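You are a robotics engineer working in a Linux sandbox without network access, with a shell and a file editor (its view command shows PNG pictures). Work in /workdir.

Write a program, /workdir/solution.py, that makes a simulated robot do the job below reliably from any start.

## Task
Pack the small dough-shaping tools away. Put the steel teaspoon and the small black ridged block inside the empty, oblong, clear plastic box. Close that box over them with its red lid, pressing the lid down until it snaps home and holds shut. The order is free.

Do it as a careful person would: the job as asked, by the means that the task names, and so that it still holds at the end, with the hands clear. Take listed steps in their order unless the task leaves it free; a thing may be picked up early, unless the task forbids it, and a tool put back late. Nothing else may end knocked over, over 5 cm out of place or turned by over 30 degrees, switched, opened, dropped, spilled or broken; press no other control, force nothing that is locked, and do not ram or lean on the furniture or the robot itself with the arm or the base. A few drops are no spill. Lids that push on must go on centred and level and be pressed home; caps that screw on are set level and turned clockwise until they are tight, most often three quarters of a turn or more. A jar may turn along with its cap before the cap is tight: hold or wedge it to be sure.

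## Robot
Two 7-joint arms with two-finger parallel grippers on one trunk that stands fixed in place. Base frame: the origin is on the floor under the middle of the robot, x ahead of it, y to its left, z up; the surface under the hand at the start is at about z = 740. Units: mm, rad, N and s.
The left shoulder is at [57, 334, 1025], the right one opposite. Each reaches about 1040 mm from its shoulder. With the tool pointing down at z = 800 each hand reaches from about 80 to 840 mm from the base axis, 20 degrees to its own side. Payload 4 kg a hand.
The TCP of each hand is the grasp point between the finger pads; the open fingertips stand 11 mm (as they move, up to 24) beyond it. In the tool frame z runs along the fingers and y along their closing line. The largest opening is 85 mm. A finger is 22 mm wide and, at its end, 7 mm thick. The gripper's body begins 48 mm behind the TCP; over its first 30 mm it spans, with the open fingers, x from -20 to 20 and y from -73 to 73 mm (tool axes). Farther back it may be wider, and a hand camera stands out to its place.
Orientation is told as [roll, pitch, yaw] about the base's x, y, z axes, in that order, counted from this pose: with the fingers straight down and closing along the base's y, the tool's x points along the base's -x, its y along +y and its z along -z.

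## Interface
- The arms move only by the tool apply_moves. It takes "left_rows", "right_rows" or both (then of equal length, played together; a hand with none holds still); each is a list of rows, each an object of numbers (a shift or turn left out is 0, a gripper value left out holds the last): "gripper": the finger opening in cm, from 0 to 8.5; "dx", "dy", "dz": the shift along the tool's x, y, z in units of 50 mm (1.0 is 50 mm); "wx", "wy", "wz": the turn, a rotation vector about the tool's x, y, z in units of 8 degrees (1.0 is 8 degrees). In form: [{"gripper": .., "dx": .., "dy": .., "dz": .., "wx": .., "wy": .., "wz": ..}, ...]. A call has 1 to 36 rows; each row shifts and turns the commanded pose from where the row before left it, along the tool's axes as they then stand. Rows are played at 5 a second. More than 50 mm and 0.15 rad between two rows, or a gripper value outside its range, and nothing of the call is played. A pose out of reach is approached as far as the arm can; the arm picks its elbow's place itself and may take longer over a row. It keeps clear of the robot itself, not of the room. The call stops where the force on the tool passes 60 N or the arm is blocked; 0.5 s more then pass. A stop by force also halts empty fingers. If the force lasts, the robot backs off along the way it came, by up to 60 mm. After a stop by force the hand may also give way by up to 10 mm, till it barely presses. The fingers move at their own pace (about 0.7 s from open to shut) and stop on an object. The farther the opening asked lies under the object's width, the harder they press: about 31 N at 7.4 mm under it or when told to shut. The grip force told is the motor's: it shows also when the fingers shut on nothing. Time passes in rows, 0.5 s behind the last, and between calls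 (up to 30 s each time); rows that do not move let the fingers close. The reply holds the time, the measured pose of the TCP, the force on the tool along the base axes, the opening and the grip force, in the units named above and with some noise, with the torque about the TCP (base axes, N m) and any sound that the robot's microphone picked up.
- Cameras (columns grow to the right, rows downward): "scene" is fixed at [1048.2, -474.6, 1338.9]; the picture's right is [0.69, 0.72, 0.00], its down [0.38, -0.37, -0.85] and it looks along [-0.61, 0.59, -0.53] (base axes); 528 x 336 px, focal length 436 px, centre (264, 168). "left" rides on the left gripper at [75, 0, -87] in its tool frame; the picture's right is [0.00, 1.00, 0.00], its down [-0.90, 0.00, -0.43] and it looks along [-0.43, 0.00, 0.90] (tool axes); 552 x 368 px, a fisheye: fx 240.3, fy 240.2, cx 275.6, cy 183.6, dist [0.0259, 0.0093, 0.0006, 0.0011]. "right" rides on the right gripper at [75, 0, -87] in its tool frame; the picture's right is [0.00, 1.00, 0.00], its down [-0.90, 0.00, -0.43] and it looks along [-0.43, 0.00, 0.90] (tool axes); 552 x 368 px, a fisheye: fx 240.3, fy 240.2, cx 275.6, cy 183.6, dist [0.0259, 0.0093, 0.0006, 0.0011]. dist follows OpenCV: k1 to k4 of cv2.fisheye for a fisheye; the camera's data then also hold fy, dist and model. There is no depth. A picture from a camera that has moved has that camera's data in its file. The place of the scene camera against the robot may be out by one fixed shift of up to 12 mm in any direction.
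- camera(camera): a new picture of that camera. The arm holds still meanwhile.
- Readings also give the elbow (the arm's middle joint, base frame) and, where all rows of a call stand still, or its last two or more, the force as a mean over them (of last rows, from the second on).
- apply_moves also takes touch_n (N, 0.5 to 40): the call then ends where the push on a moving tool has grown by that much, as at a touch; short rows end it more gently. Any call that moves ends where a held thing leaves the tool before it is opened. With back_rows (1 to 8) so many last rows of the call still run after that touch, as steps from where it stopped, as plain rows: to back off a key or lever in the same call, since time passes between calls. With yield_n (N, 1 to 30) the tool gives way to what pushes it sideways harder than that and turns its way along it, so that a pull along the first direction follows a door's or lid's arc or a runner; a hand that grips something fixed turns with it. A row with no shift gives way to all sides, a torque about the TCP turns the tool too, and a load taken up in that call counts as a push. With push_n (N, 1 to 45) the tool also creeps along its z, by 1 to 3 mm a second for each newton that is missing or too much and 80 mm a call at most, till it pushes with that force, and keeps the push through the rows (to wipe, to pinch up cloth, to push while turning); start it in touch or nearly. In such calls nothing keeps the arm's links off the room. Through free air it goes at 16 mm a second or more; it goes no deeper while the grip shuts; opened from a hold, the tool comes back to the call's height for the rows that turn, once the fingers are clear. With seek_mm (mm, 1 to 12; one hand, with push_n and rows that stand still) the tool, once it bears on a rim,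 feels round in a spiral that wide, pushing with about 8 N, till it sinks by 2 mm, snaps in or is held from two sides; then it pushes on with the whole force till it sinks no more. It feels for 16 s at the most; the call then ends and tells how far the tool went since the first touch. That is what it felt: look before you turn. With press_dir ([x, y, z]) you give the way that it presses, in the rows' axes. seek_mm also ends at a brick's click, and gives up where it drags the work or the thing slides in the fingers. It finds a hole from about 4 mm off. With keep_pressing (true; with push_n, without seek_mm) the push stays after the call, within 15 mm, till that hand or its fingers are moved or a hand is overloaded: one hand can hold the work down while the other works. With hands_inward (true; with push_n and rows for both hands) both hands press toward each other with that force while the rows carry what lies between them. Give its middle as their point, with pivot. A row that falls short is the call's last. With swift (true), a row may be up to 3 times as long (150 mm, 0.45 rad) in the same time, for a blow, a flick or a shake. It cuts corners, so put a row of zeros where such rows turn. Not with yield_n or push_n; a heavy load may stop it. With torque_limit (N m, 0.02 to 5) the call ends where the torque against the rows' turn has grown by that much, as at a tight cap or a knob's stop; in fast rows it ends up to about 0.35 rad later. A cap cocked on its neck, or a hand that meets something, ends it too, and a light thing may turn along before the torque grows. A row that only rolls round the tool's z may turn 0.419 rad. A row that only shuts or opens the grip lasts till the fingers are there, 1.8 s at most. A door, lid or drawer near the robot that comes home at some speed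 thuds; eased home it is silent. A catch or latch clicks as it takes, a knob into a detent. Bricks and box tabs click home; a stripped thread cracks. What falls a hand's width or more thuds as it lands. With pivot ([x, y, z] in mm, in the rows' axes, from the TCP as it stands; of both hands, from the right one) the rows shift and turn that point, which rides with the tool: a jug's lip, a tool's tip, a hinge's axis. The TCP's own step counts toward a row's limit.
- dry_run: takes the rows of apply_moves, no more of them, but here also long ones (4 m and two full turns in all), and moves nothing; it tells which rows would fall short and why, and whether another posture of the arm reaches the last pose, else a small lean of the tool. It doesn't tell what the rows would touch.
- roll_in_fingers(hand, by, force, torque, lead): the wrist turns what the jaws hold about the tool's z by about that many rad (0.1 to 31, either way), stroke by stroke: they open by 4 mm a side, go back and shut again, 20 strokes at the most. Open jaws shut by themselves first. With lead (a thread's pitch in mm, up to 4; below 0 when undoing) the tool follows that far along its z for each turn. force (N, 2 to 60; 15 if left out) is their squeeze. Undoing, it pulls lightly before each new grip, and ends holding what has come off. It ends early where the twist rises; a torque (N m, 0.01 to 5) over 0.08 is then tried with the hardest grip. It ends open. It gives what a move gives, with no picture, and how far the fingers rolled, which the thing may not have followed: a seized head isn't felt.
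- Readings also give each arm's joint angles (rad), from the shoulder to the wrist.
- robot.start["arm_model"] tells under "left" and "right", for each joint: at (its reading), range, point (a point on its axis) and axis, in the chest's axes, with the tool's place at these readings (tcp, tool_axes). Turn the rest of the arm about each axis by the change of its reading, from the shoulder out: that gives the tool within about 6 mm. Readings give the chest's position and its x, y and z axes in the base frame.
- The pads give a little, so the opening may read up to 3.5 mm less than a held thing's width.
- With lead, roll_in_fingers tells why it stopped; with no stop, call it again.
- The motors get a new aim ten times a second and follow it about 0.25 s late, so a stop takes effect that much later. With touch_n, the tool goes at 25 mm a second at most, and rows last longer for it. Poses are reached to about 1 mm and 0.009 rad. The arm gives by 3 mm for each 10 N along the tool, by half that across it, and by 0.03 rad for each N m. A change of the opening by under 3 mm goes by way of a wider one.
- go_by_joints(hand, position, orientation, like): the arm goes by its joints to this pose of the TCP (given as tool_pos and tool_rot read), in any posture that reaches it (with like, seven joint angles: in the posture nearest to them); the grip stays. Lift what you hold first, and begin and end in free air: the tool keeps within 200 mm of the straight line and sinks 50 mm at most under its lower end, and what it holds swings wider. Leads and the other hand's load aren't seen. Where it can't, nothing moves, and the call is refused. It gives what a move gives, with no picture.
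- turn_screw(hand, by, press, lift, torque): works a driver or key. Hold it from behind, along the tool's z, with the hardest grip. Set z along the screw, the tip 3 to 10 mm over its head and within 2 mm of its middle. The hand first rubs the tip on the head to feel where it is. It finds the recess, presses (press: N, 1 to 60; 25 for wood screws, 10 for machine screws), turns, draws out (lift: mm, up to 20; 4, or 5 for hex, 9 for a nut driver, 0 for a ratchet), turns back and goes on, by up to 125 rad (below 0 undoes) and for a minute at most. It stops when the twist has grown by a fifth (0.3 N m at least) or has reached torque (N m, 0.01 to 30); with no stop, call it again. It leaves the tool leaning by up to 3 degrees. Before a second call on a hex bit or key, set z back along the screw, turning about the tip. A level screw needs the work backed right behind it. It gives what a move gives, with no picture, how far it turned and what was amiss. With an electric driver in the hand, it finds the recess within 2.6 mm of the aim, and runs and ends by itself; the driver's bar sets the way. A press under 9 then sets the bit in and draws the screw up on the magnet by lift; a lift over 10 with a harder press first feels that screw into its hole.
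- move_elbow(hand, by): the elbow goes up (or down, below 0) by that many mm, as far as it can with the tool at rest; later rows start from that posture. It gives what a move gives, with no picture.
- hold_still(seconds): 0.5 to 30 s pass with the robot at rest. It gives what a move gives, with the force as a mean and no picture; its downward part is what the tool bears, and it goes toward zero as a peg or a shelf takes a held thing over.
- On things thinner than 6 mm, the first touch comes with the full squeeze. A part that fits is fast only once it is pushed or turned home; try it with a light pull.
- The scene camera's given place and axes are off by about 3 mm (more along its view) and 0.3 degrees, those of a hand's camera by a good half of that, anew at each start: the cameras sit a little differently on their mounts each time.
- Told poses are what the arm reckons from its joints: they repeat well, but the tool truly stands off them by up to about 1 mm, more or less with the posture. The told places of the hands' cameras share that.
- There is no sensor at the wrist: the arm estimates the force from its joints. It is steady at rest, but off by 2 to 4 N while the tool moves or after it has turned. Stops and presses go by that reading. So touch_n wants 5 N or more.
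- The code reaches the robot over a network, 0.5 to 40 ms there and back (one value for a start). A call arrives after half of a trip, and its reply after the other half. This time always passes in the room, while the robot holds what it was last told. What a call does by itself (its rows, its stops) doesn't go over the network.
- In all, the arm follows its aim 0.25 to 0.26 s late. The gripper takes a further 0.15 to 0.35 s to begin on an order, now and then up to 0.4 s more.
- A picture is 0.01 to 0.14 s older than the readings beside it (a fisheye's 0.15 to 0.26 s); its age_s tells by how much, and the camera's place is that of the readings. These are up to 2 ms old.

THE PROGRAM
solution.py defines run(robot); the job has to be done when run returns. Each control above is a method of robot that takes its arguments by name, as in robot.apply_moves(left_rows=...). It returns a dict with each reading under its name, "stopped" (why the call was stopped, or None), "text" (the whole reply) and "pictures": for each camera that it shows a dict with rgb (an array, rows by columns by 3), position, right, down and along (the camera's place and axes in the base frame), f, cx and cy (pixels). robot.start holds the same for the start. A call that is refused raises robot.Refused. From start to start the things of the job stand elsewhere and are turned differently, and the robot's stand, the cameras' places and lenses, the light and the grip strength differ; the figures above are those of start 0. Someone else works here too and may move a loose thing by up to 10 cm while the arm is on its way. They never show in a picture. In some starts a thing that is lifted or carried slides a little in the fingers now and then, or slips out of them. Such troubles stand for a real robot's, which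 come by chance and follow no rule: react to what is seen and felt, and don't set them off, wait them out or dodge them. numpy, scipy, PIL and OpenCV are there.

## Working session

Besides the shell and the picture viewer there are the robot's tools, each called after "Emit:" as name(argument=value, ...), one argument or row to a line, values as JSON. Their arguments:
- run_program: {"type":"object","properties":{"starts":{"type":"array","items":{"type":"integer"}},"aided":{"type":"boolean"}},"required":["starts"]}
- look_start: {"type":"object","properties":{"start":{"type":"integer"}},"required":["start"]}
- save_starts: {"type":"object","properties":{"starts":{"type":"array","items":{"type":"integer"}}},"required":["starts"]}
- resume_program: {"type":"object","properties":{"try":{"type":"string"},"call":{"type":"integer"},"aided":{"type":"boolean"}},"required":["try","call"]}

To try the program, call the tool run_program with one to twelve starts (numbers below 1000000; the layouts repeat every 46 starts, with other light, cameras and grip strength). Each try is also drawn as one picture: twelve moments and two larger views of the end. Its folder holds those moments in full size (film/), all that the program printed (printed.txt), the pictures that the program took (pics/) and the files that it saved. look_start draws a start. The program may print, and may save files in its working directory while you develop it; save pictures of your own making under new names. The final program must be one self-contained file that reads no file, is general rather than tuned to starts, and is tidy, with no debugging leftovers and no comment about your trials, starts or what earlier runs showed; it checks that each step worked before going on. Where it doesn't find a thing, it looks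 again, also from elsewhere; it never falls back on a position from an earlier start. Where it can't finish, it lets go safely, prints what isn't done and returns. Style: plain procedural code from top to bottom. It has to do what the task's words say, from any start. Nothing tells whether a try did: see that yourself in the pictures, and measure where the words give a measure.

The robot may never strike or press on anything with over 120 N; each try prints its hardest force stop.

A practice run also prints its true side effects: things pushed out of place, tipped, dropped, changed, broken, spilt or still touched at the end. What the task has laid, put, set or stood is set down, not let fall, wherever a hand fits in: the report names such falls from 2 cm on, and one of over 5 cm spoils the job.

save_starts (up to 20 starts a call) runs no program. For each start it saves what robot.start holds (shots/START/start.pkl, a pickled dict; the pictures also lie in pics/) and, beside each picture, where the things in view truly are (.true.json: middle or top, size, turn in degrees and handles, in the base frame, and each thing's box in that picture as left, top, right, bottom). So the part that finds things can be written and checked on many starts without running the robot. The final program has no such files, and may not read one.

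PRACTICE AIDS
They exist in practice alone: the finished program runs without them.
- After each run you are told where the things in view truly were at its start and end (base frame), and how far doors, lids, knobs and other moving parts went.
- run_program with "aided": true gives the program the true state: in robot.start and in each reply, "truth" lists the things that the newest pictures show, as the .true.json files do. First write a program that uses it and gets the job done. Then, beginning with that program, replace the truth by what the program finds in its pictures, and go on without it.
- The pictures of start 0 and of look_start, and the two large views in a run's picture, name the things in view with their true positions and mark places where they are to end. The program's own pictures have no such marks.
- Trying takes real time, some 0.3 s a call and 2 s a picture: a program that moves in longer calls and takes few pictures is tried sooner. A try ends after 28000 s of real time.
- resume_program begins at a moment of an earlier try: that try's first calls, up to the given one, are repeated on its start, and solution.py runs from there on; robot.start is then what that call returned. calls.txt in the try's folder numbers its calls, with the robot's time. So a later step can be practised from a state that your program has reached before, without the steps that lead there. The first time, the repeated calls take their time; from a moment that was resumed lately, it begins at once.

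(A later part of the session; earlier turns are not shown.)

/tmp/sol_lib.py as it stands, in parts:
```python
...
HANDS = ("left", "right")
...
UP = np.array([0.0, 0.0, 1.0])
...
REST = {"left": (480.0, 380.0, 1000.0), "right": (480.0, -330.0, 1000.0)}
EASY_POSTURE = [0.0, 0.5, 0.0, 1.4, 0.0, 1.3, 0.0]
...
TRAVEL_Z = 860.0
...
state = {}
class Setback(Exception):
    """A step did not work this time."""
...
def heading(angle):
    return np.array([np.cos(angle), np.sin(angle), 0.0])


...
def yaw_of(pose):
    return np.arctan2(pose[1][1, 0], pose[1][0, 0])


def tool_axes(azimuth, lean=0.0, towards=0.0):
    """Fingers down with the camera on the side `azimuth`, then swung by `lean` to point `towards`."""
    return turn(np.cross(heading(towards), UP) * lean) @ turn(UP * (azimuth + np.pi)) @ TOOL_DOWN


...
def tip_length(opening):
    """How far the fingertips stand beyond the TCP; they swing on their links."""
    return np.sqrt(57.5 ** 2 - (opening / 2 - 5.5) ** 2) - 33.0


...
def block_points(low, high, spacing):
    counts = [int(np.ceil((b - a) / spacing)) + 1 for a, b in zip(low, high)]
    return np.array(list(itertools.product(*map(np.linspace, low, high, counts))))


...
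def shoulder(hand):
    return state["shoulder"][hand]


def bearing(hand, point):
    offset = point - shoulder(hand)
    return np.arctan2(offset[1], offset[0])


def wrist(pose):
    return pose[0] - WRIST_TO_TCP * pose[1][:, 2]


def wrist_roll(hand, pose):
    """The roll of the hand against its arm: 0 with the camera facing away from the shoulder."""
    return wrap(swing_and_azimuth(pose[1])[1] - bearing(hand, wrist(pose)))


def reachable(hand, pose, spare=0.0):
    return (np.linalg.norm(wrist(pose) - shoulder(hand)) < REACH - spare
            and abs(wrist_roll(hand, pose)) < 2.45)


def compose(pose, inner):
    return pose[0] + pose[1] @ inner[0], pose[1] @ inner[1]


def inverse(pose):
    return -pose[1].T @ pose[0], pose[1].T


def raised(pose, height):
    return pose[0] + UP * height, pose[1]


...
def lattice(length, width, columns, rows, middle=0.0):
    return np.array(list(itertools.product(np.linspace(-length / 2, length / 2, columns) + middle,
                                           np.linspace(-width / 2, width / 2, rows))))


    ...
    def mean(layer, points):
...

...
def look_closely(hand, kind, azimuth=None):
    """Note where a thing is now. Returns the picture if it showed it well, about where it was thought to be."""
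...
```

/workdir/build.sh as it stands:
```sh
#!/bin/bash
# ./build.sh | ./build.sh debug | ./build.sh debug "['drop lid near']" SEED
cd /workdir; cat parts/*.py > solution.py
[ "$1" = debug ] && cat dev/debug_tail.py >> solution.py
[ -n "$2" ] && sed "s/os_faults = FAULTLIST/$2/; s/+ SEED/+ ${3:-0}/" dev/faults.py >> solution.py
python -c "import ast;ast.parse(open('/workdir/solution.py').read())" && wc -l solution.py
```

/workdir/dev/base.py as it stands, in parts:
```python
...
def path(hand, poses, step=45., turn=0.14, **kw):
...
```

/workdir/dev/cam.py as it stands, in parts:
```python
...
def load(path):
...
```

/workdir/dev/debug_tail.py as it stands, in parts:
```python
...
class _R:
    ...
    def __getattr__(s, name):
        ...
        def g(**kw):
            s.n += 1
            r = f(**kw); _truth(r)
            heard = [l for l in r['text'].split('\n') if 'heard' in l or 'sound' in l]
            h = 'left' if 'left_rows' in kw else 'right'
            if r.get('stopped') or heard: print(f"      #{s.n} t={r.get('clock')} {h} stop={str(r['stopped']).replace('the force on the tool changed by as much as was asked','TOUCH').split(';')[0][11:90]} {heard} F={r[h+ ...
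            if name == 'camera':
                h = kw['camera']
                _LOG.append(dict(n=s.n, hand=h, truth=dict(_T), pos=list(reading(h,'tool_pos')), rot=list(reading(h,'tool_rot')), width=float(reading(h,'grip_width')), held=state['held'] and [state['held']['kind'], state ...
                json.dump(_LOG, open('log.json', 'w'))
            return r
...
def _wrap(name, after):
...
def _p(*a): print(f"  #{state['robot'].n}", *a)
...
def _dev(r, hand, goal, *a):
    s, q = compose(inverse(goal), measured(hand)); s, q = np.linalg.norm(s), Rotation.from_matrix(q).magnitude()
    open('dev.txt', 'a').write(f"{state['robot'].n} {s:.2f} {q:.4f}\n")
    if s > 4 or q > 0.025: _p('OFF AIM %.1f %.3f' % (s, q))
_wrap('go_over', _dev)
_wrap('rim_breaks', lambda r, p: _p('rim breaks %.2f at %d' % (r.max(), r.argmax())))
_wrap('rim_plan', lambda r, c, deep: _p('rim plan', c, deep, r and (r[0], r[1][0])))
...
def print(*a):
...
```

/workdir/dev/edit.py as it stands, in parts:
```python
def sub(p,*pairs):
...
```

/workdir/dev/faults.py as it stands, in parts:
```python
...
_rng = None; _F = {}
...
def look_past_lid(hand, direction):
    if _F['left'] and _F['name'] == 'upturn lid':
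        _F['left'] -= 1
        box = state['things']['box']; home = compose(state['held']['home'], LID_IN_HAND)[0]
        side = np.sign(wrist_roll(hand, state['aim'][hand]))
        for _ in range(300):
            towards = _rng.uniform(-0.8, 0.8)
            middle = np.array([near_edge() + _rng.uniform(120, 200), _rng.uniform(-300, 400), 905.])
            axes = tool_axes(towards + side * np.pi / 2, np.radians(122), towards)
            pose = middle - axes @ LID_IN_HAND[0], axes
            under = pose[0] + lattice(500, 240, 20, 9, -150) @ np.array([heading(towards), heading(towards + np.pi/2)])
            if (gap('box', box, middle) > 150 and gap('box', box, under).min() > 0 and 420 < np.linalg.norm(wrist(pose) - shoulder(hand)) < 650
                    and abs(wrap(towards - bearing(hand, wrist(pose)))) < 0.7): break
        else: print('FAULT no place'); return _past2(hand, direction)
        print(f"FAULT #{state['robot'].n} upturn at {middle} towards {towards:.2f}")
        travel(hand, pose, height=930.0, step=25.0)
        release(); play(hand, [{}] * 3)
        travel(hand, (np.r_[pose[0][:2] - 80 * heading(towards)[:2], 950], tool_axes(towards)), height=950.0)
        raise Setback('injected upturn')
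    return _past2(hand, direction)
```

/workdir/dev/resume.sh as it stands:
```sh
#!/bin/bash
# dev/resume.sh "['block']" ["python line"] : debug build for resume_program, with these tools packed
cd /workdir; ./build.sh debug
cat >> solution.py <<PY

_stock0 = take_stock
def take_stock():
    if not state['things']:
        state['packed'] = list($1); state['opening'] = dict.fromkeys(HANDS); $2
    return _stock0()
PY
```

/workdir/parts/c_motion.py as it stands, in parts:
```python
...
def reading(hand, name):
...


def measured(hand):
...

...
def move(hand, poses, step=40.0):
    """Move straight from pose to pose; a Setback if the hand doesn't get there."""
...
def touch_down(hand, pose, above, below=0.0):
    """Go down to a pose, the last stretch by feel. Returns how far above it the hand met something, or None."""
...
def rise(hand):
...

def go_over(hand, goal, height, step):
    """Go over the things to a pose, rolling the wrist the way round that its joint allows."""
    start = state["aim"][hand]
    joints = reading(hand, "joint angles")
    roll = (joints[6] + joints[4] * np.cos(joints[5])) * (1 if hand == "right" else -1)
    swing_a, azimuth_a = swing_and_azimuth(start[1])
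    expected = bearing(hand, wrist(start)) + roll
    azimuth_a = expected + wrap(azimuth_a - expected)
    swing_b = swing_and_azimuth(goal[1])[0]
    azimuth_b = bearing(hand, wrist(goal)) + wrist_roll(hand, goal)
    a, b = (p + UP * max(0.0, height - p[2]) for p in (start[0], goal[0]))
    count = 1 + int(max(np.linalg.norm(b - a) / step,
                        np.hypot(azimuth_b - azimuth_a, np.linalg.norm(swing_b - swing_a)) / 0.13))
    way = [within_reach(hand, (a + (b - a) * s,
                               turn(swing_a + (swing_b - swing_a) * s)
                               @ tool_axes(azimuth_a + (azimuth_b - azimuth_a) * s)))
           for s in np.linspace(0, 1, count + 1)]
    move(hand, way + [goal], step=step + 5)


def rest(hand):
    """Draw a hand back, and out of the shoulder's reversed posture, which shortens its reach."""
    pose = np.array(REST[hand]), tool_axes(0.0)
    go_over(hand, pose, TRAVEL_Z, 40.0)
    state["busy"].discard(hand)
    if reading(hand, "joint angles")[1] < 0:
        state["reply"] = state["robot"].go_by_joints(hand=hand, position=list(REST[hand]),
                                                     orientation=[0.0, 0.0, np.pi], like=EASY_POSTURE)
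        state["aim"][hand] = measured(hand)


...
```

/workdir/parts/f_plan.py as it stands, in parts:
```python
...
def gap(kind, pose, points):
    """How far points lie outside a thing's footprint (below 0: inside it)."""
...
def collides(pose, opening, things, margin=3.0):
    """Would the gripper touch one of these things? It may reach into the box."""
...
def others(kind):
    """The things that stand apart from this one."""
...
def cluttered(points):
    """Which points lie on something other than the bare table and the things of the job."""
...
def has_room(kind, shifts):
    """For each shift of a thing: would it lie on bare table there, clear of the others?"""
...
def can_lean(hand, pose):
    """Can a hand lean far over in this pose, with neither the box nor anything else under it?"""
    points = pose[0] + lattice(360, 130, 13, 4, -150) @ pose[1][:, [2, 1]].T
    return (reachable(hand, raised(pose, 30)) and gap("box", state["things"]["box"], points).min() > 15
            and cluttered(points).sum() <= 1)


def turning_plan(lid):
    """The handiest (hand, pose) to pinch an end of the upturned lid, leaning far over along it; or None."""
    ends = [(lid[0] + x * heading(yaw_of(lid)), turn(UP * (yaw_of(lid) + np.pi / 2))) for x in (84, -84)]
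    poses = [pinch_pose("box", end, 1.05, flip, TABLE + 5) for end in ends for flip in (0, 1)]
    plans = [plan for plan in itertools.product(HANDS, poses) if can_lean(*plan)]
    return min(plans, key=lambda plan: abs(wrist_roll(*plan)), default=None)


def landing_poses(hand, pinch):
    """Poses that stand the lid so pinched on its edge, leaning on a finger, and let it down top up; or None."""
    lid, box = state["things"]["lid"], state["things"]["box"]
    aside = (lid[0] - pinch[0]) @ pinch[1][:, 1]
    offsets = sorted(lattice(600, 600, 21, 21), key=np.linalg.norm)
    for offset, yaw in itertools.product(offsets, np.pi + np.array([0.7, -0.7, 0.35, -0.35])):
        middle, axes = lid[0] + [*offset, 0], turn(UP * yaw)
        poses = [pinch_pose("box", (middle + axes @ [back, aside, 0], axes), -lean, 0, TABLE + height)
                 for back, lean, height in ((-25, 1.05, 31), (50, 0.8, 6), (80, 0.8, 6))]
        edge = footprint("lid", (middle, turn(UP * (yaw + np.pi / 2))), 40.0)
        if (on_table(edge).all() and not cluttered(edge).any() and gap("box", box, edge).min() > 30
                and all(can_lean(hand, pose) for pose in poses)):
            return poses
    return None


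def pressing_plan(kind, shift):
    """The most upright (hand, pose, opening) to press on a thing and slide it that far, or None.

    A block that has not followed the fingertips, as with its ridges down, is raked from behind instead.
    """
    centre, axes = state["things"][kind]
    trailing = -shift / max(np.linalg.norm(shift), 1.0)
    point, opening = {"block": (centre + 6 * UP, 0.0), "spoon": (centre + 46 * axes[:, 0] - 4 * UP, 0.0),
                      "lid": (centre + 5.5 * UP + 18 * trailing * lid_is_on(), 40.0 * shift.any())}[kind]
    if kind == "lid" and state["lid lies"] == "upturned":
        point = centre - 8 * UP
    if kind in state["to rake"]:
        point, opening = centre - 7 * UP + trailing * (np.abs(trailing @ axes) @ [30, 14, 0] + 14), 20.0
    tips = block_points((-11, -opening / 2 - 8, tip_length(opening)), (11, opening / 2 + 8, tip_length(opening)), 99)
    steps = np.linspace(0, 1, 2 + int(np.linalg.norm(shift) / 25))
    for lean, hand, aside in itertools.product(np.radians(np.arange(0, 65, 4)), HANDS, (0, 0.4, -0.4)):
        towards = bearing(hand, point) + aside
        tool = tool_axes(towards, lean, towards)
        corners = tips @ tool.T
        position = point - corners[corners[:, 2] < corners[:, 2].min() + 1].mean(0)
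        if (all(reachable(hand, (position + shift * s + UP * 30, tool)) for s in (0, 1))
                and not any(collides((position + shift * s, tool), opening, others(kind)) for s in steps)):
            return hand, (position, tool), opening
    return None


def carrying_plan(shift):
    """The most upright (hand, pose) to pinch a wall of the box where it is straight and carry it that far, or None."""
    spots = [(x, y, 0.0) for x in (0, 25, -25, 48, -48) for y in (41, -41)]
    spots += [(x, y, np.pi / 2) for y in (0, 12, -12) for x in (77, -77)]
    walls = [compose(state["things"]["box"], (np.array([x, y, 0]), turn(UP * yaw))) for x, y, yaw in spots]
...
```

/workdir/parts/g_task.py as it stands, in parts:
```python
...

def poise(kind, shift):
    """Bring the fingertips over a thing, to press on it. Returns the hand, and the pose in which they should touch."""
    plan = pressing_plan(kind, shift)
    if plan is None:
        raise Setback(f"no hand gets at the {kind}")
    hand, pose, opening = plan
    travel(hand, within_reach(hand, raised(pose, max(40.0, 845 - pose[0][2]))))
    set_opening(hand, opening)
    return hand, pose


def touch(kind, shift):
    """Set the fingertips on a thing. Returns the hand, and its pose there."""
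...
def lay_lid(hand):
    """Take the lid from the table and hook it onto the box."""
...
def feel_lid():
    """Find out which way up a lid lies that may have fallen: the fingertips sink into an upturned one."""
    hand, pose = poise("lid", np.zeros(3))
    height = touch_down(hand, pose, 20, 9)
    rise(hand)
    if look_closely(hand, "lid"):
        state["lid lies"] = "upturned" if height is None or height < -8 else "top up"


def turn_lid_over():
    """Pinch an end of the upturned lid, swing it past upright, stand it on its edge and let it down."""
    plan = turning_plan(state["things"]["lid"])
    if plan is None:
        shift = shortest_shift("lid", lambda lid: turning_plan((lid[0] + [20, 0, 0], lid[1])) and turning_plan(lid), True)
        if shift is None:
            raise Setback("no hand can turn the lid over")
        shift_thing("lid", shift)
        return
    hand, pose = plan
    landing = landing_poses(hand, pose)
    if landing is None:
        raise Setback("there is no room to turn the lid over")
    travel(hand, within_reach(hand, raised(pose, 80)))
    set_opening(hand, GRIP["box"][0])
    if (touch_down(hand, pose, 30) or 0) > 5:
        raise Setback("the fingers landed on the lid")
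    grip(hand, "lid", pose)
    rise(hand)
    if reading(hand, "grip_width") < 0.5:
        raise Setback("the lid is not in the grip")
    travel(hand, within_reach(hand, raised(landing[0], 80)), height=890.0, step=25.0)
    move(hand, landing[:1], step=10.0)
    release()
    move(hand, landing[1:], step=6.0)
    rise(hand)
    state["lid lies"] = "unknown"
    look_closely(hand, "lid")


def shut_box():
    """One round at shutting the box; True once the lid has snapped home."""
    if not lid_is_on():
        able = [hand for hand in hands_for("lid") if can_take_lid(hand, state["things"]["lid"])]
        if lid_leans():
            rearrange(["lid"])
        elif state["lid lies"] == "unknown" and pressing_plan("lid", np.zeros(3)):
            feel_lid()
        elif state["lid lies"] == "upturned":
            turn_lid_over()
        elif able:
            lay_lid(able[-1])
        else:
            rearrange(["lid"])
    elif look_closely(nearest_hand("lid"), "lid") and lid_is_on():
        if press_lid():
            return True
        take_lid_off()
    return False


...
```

View /workdir/runs/074_start221/film.png

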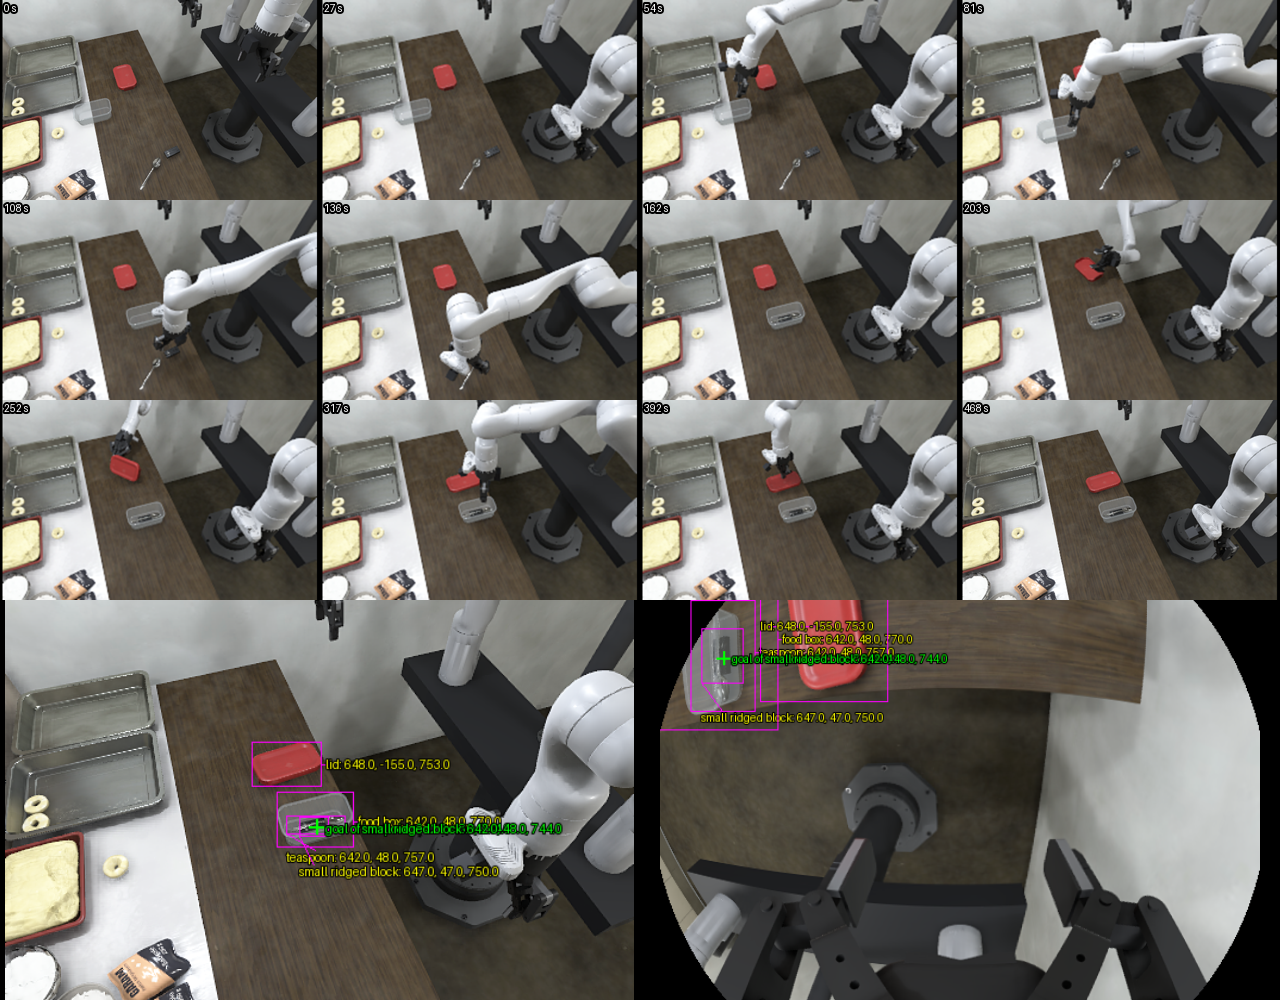

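```bash
cd /workdir && sed -n '/#215/,$p' runs/074_start233/trace.txt | grep -v "spot box\|TOUCH" | cut -c1-170 | head -30; python - <<'E'
import pickle,glob,json,numpy as np
s=pickle.load(open(sorted(glob.glob('shots/*/start.pkl'))[0],'rb'))
print(s['arm_model']['right']['range']); print(s['arm_model']['left']['range'])
E
echo; grep -l "blocked" runs/*/printed.txt runs/*/trace.txt 2>/dev/null | cut -d/ -f2 | sort -u | tr '\n' ' '; echo; grep -c "out of reach" runs/0[4-7]*/printed.txt | grep -v ":0" | tr '\n' ' '; sed -n '/FAULT/,$p' runs/074_start225/trace.txt | grep -v "spot box\|MEASURE\|TOUCH\|in hand" | cut -c1-150 | sed -n 25,60p
```

```text
  #215 touch_down None z 767.7 w 35.2
  #216 grip right lid 3.5
      #218 t=407.5 right stop=row 12 (right hand): the held thing left the tool ['heard: thud'] F=[1.2, 0.7, 1.1] w=0.0
While shutting the box: the right hand stopped short: stopped in row 12 (right hand): the held thing left the tool; the commanded pose is now the measured one
  #219 released [array([ 783.9, -307.4,  889.5])]
  #222 spot lid at [ 843.2 -233.3  753. ] yaw -117 err [-1.8  0.7] -179.8 truez 748.0 tilt 180
  #230 touch_down None z 774.8 w 0.0
  #234 spot lid at [ 842.7 -229.4  753. ] yaw 63 err [-2.3  4.6] 0.3 truez 748.0 tilt 180
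  #234 LID LIES upturned
  #234 turning left [ 786.  -294.8  768.2] roll 0.34 landing (array([ 757.5, -119.2,  794.2]), 'roll -1.90')
  #239 touch_down None z 768.2 w 35.5
  #240 grip left lid 6.4
      #241 t=453.0 left stop=row 5 (left hand): the held thing left the tool [] F=[0.4, 0.9, -1.2] w=0.0
While shutting the box: the lid is not in the grip
  #242 released [array([ 786.4, -294. ,  829.2])]
  #246 spot lid at [ 842.7 -224.4  753. ] yaw -117 err [ 6.7 -0.4] 171.3 truez 748.0 tilt 180
  #255 touch_down None z 774.6 w 0.0
  #259 spot lid at [ 842.9 -226.1  753. ] yaw -117 err [ 6.9 -2.1] 171.4 truez 748.0 tilt 180
  #259 LID LIES upturned
  #259 turning left [ 786.3 -291.7  768.2] roll 0.34 landing (array([ 727.7, -145.9,  794.2]), 'roll -1.85')
  #264 touch_down None z 768.2 w 35.5
  #265 grip left lid 3.5
While shutting the box: the left hand stopped short: out of reach
  #271 touch_down 2.985165901921164 z 771.2 w 3.5
  #272 released [array([ 786.3, -292.2,  770.7])]
  #276 spot lid at [ 840.9 -223.1  753. ] yaw -117 err [-2.1  2.9] 179.5 truez 748.0 tilt 180
  #285 touch_down None z 776.4 w 0.0
  #289 spot lid at [ 841.3 -220.6  753. ] yaw 64 err [-1.7  5.4] -0.5 truez 748.0 tilt 180
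  #289 LID LIES upturned
  #289 turning left [ 784.9 -286.4  768.2] roll 0.34 landing (array([ 786.1, -110.4,  794.2]), 'roll -1.94')
[[-3.05433, 3.05433], [-2.19911, 2.19911], [-3.05433, 3.05433], [0.03491, 2.53073], [-3.05433, 3.05433], [-2.04204, 2.04204], [-3.05433, 3.05433]]
[[-3.05433, 3.05433], [-2.19911, 2.19911], [-3.05433, 3.05433], [0.03491, 2.53073], [-3.05433, 3.05433], [-2.04204, 2.04204], [-3.05433, 3.05433]]

074_start221 074_start223 074_start225 074_start230 074_start231 
runs/066_start82/printed.txt:4 runs/074_start222/printed.txt:1 runs/074_start228/printed.txt:1 runs/074_start233/printed.txt:16   #163 released [array([687. ,   2.4, 807.7])]
  #167 shifted box [ 60. -15.   0.]
  #172 touch_down None z 772.7 w 0.0
  #176 spot lid at [ 699.5 -132.6  753. ] yaw -87 err [ 0.5 -1.6] 0.8 truez 748.0 tilt 180
  #176 LID LIES upturned
  #176 turning right [ 682.4 -217.5  768.2] roll -0.24 landing (array([ 761.9, -144.9,  794.2]), 'roll 2.23')
  #180 touch_down None z 767.6 w 35.2
  #181 grip right lid 4.5
  #185 released [array([ 762.2, -145.1,  792.3])]
  #190 spot lid at [ 724.4 -243.3  753. ] yaw 67 err [-0.6 -1.3] 0.1 truez 753.0 tilt 3
  #194 touch_down -0.4363520850167788 z 782.3 w 0.0
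  #198 spot lid at [ 725.2 -243.4  753. ] yaw 67 err [-0.8 -1.4] 0.2 truez 753.0 tilt 3
  #198 LID LIES top up
  #198 rearrange ['lid'] ('box', array([-60., -30.,   0.]))
  #201 rearrange ['lid'] ('box', array([-60., -30.,   0.]))
  #205 touch_down None z 802.0 w 35.2
  #207 grip left box 9.9
  #209 released [array([625. , -29.2, 808.5])]
  #213 shifted box [-60. -30.   0.]
  #220 spot lid at [ 725.4 -243.3  753. ] yaw 67 err [-0.6 -1.3] 0.0 truez 753.0 tilt 3
  #222 spot lid at [ 724.2 -243.5  753. ] yaw 67 err [-1.8 -1.5] 0.2 truez 753.0 tilt 3
  #226 touch_down None z 767.7 w 40.0
  #230 grip right lid 49.9
  #241 touch_down -3.574170189249685 z 808.3 w 49.9
  #242 released [array([611.7,  27.3, 808. ])]
  #247 spot lid at [688.9 -23.8 801. ] yaw -34 err [-0.1 -0.8] 0.5 truez 801.0 tilt 0
  #251 touch_down -1.9363520850167788 z 828.8 w 0.0
  #251 touch lid right lean 0
      #253 t=460.4 right stop= ['heard: snap'] F=[-2.9, -2.3, 14.7] w=0.0
  #257 spot lid at [688.2 -23.7 801. ] yaw -34 err [ 0.2 -0.7] 0.4 truez 799.0 tilt 0
  #261 touch_down 0.8582890270257622 z 830.0 w 40.3
  #261 touch lid right lean 0
  #267 spot lid at [688.6   5.3 801. ] yaw -33 err [-0.4 -0.7] -0.1 truez 799.0 tilt 0
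  #267 shifted lid [-0.2 30.6  0. ]
  #270 spot lid at [689.8   7.7 801. ] yaw -33 err [0.8 1.7] -0.1 truez 799.0 tilt 0
END clock 486.9 calls 271 cpu 43
```

View /workdir/runs/074_start233/film.png

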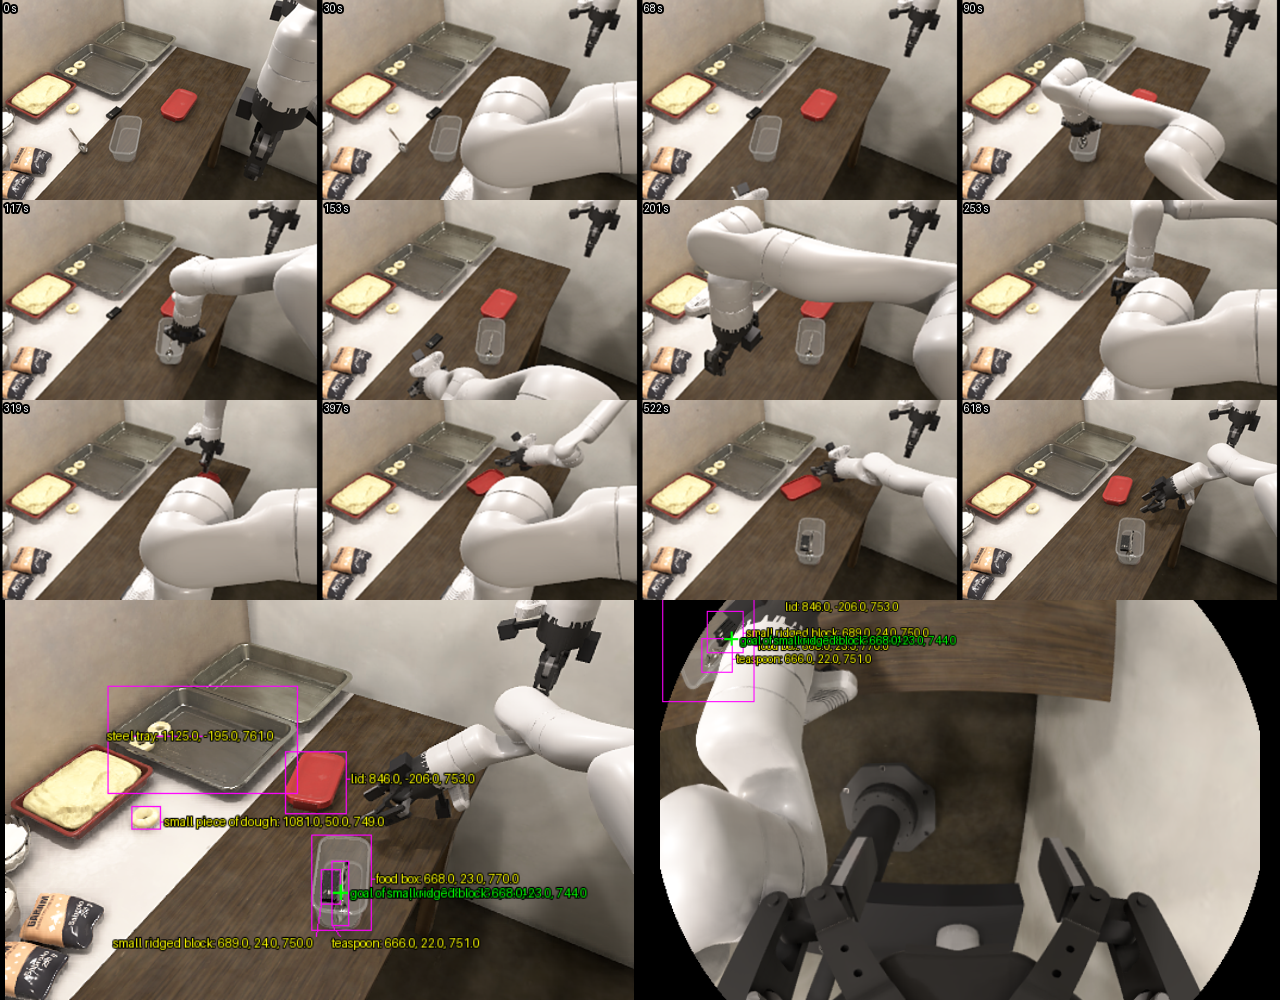

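```bash
cd /workdir && cat > /tmp/e.py <<'E'
import sys; sys.path.insert(0,'dev')
from edit import sub
sub('parts/c_motion.py',
('''    """Draw a hand back, and out of the shoulder's reversed posture, which shortens its reach."""
    pose = np.array(REST[hand]), tool_axes(0.0)
    go_over(hand, pose, TRAVEL_Z, 40.0)
    state["busy"].discard(hand)
    if reading(hand, "joint angles")[1] < 0:
        state["reply"] = state["robot"].go_by_joints(hand=hand, position=list(REST[hand]),
                                                     orientation=[0.0, 0.0, np.pi], like=EASY_POSTURE)
        state["aim"][hand] = measured(hand)
''','''    """Draw a hand back, and out of a posture that cramps it, such as the shoulder's reversed one."""
    try:
        go_over(hand, (np.array(REST[hand]), tool_axes(0.0)), TRAVEL_Z, 40.0)
        cramped = reading(hand, "joint angles")[1] < 0
    except Setback as setback:
        if "out of reach" not in str(setback):
            raise
        rise(hand)
        cramped = True
    if cramped:
        state["reply"] = state["robot"].go_by_joints(hand=hand, position=list(REST[hand]),
                                                     orientation=[0.0, 0.0, np.pi], like=EASY_POSTURE)
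        state["aim"][hand] = measured(hand)
    state["busy"].discard(hand)
'''),
('''    go_over(hand, goal, height, step)
    shift, spin = compose(inverse(goal), measured(hand))
    if np.linalg.norm(shift) > 4 or''','''    try:
        go_over(hand, goal, height, step)
    except Setback as setback:
        if "out of reach" in str(setback) and not state["held"]:
            rest(hand)
        raise
    shift, spin = compose(inverse(goal), measured(hand))
    if np.linalg.norm(shift) > 5 or'''))
sub('parts/f_plan.py',
('''    """Can a hand lean far over in this pose, with neither the box nor anything else under it?"""
    points = pose[0] + lattice(360, 130, 13, 4, -150) @ pose[1][:, [2, 1]].T
    return (reachable(hand, raised(pose, 30)) and gap("box", state["things"]["box"], points).min() > 15
            and cluttered(points).sum() <= 1)
''','''    """Can a hand lean far over in this pose, with nothing under it and its arm off the wall on the right?"""
    points = pose[0] + lattice(360, 130, 13, 4, -150) @ pose[1][:, [2, 1]].T
    return (reachable(hand, raised(pose, 30)) and wrist(pose)[1] > shoulder("right")[1]
            and gap("box", state["things"]["box"], points).min() > 15 and cluttered(points).sum() <= 1)
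'''),
('''    plans = [plan for plan in itertools.product(HANDS, poses) if can_lean(*plan)]
    return min(plans, key=lambda plan: abs(wrist_roll(*plan)), default=None)
''','''    hand = "left" if lid[0][1] > 150 else "right"
    plans = [(hand, pose) for pose in poses if can_lean(hand, pose)]
    return min(plans, key=lambda plan: abs(wrist_roll(*plan)), default=None)


def suits_turning(lid):
    """Could the upturned lid be pinched if it lay there, give or take a little?"""
    return all(turning_plan((lid[0] + 15 * heading(angle), lid[1])) for angle in (0.0, 2.1, -2.1))
'''),
('''np.pi + np.array([0.7, -0.7, 0.35, -0.35])''','''(np.pi - 0.7, np.pi - 0.35)'''),
('''def pressing_plan(kind, shift):
    """The most upright (hand, pose, opening) to press on a thing and slide it that far, or None.
''','''def fingertip_plan(kind, point, opening, shift):
    """The most upright (hand, pose, opening) to set the fingertips on a point at a thing and shift them, or None."""
    tips = block_points((-11, -opening / 2 - 8, tip_length(opening)), (11, opening / 2 + 8, tip_length(opening)), 99)
    steps = np.linspace(0, 1, 2 + int(np.linalg.norm(shift) / 25))
    for lean, hand, aside in itertools.product(np.radians(np.arange(0, 65, 4)), HANDS, (0, 0.4, -0.4)):
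        towards = bearing(hand, point) + aside
        tool = tool_axes(towards, lean, towards)
        corners = tips @ tool.T
        position = point - corners[corners[:, 2] < corners[:, 2].min() + 1].mean(0)
        if (all(reachable(hand, (position + shift * s + UP * 30, tool)) for s in (0, 1))
                and not any(collides((position + shift * s, tool), opening, others(kind)) for s in steps)):
            return hand, (position, tool), opening
    return None


def pressing_plan(kind, shift):
    """The fingertips' plan to press on a thing and slide it that far, or None.
'''),
('''[30, 14, 0] + 14), 20.0
    tips = block_points((-11, -opening / 2 - 8, tip_length(opening)), (11, opening / 2 + 8, tip_length(opening)), 99)
    steps = np.linspace(0, 1, 2 + int(np.linalg.norm(shift) / 25))
    for lean, hand, aside in itertools.product(np.radians(np.arange(0, 65, 4)), HANDS, (0, 0.4, -0.4)):
        towards = bearing(hand, point) + aside
        tool = tool_axes(towards, lean, towards)
        corners = tips @ tool.T
        position = point - corners[corners[:, 2] < corners[:, 2].min() + 1].mean(0)
        if (all(reachable(hand, (position + shift * s + UP * 30, tool)) for s in (0, 1))
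                and not any(collides((position + shift * s, tool), opening, others(kind)) for s in steps)):
            return hand, (position, tool), opening
    return None
''','''[30, 14, 0] + 14), 20.0
    return fingertip_plan(kind, point, opening, shift)


def swinging_plan():
    """The fingertips' plan, and their push on an end of the lid, to turn a tab that faces away sideways; or None."""
    lid = state["things"]["lid"]
    yaw = yaw_of(lid)
    if np.cos(yaw) > -0.8:
        return None
    for sense, end in itertools.product(np.copysign(1, -np.sin(yaw)) * np.array([1, -1]), (-1, 1)):
        push = sense * end * heading(yaw + np.pi / 2)
        point = lid[0] + 55 * end * heading(yaw) - 72 * push - 8 * UP
        plan = fingertip_plan("lid", point, 0.0, 90 * push)
        if plan and has_room("lid", np.outer([35, 70], push)).all() and not cluttered(point[None] - 15 * push).any():
            return plan, 90 * push
    return None
'''))
sub('parts/g_task.py',
('''def poise(kind, shift):
    """Bring the fingertips over a thing, to press on it. Returns the hand, and the pose in which they should touch."""
    plan = pressing_plan(kind, shift)
''','''def poise(kind, plan):
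    """Bring the fingertips over their planned place at a thing. Returns the hand, and its pose for that place."""
'''),
('''poise(kind, shift)
    height''','''poise(kind, pressing_plan(kind, shift))
    height'''),
('''poise("lid", np.zeros(3))''','''poise("lid", pressing_plan("lid", np.zeros(3)))'''),
('''lambda lid: turning_plan((lid[0] + [20, 0, 0], lid[1])) and turning_plan(lid), True)''','''suits_turning, True)'''),
('''height=890.0''','''height=880.0'''),
('''def shut_box():''','''def swing_lid(plan, push):
    """Push an end of the lid aside, since no wrist gets round to a tab that faces away from the robot."""
    hand, pose = poise("lid", plan)
    if (touch_down(hand, pose, 30) or 0) > 3:
        raise Setback("the fingers landed on the lid")
    move(hand, [(state["aim"][hand][0] + push * share, pose[1]) for share in (1.0, 0.85)], step=6.0)
    rise(hand)
    look_closely(hand, "lid")


def shut_box():'''),
('''            lay_lid(able[-1])
        else:''','''            lay_lid(able[-1])
        elif swinging_plan():
            swing_lid(*swinging_plan())
        else:'''))
sub('dev/debug_tail.py',("if s > 4 or","if s > 5 or"),("_wrap('go_over', _dev)","_wrap('go_over', _dev)\n_wrap('swing_lid', lambda r, plan, push: _p('SWUNG', plan[0], push))"),
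("            if name == 'camera':\n","            if 'right_elbow' in r: open('elbow.txt', 'a').write(f\"{s.n} {r['right_elbow'][1]} {r['right_tool_pos'][1]}\\n\")\n            if name == 'camera':\n"))
sub('dev/faults.py',("towards = _rng.uniform(-0.8, 0.8)","towards = _rng.uniform(-0.9, 0.9)"),
("if (gap('box', box, middle) > 150 and","if (wrist(pose)[1] > -280 and gap('box', box, middle) > 150 and"),
("        raise Setback('injected upturn')","        state['reply'] = state['robot'].go_by_joints(hand=hand, position=list(REST[hand]), orientation=[0.0, 0.0, np.pi], like=EASY_POSTURE); state['aim'][hand] = measured(hand)\n        raise Setback('injected upturn')"))
E
python /tmp/e.py && dev/resume.sh "['block','spoon']" "state['box home']=np.array([915.,-37,801]); state['lid lies']='unknown'"; awk 'length>120' parts/*.py
```

```text
1646 solution.py
```

Emit:
resume_program(
  try="runs/074_start221",
  call=134,
  aided=true,
)

```text
start 221: the program ran to its end; ended at 442 s after 100 calls; force stops 0; side effects: none; picture: runs/075_start221/film.png
truly, at the start (base frame, mm): teaspoon middle [758.0, 296.0, 747.0], turned -141.0 degrees; food box top [915.0, -37.0, 744.0], turned -3.0 degrees; small ridged block middle [648.0, 244.0, 746.0], turned -173.0 degrees; food box middle [915.0, -37.0, 770.0], turned -3.0 degrees; lid middle [730.0, -220.0, 753.0], turned -90.0 degrees
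truly, at the end (base frame, mm): food box top [906.0, -34.0, 744.0], turned -1.0 degrees; food box middle [906.0, -34.0, 770.0], turned -1.0 degrees
END clock 441.8 calls 100 cpu 21
```

```bash
cd /workdir && grep -v "spot box\|TOUCH" runs/075_start221/trace.txt | cut -c1-150 | head -40; sort -k2 -n runs/075_start221/elbow.txt | head -2; ./build.sh debug "['upturn lid']" 2
```

```text
  #16 survey lid at [ 646.6 -154.7  753. ] yaw -174 err [-0.4  1.3] -0.2 truez 753.0 tilt 3
  #16 survey box at [702.3  59.2 801. ] yaw 178 err [ 1.3 -0.8] 0.2 truez 770.0 tilt 0
  #16 edge 556.0
  #21 touch_down -0.03635208501668785 z 782.7 w 0.0
  #25 spot lid at [ 646.2 -156.1  753. ] yaw -174 err [-1.8 -0.1] -0.1 truez 753.0 tilt 3
  #25 LID LIES top up
  #29 touch_down None z 768.0 w 0.0
  #34 spot lid at [ 622.8 -107.6  753. ] yaw -145 err [-2.2 -0.6] 0.1 truez 753.0 tilt 3
  #34 SWUNG right [-9.2 89.5 -0. ]
  #38 touch_down None z 767.4 w 0.0
  #43 spot lid at [ 664.8 -138.2  753. ] yaw -116 err [-1.2 -0.2] 0.5 truez 753.0 tilt 3
  #43 SWUNG right [ 51.8 -73.6   0. ]
  #47 MEASURE right box at [702.1  60.4 801. ] yaw 178 err [1.1 0.4] -0.2 truez 770.0 tilt 0
  #49 spot lid at [ 666.1 -135.1  753. ] yaw -116 err [0.1 2.9] 0.5 truez 753.0 tilt 3
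  #51 spot lid at [ 666.3 -139.   753. ] yaw -116 err [ 0.3 -1. ] 0.7 truez 753.0 tilt 3
  #51 MEASURE right lid at [ 666.2 -137.1  753. ] yaw -116 err [0.2 0.9] 0.6 truez 753.0 tilt 3
  #55 touch_down None z 766.8 w 40.0
  #59 grip right lid 50.0
  #60 in hand [89.9 -0.5  9. ] [ 1.3 -0.1 -0.6] F [-0.1  2.7 -0.7] dz -1.0 lid z 753.1 lid at [ 664.7 -139.4  753.1] yaw -116 err [0.7 2.6] 0.1 truez 
  #65 in hand [89.8 -1.   9.1] [ 0.2  0.2 -0.5] F [ 2.4 -0.1  0. ] dz -1.4 lid z 886.8 lid at [667.   64.  886.8] yaw -1 err [-2. -0.] -0.4 truez 888.
  #70 touch_down -4.836347632150023 z 808.1 w 50.0
  #71 released [array([614.9,  63.6, 808.6])]
  #76 spot lid at [708.7  63.  801. ] yaw -1 err [1.7 1. ] -0.4 truez 801.0 tilt 0
  #80 touch_down -2.1363520850167106 z 828.6 w 0.0
  #80 touch lid left lean 0
      #82 t=409.2 left stop= ['heard: snap'] F=[-6.4, 0.6, 16.0] w=0.0
  #86 spot lid at [710.5  63.6 801. ] yaw -1 err [2.5 1.6] -0.3 truez 799.0 tilt 0
  #91 touch_down -2.283166734079032 z 829.0 w 39.6
  #91 touch lid right lean 36
  #97 spot lid at [905.6 -33.5 801. ] yaw -1 err [-0.4  0.5] 0.2 truez 799.0 tilt 0
  #97 shifted lid [195.5 -96.2   0. ]
  #99 spot lid at [905.9 -33.9 801. ] yaw -1 err [-0.1  0.1] 0.3 truez 799.0 tilt 0
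END clock 441.8 calls 100 cpu 21
100 -443.9 -330.4
74 -430.1 -330.9
1721 solution.py
```

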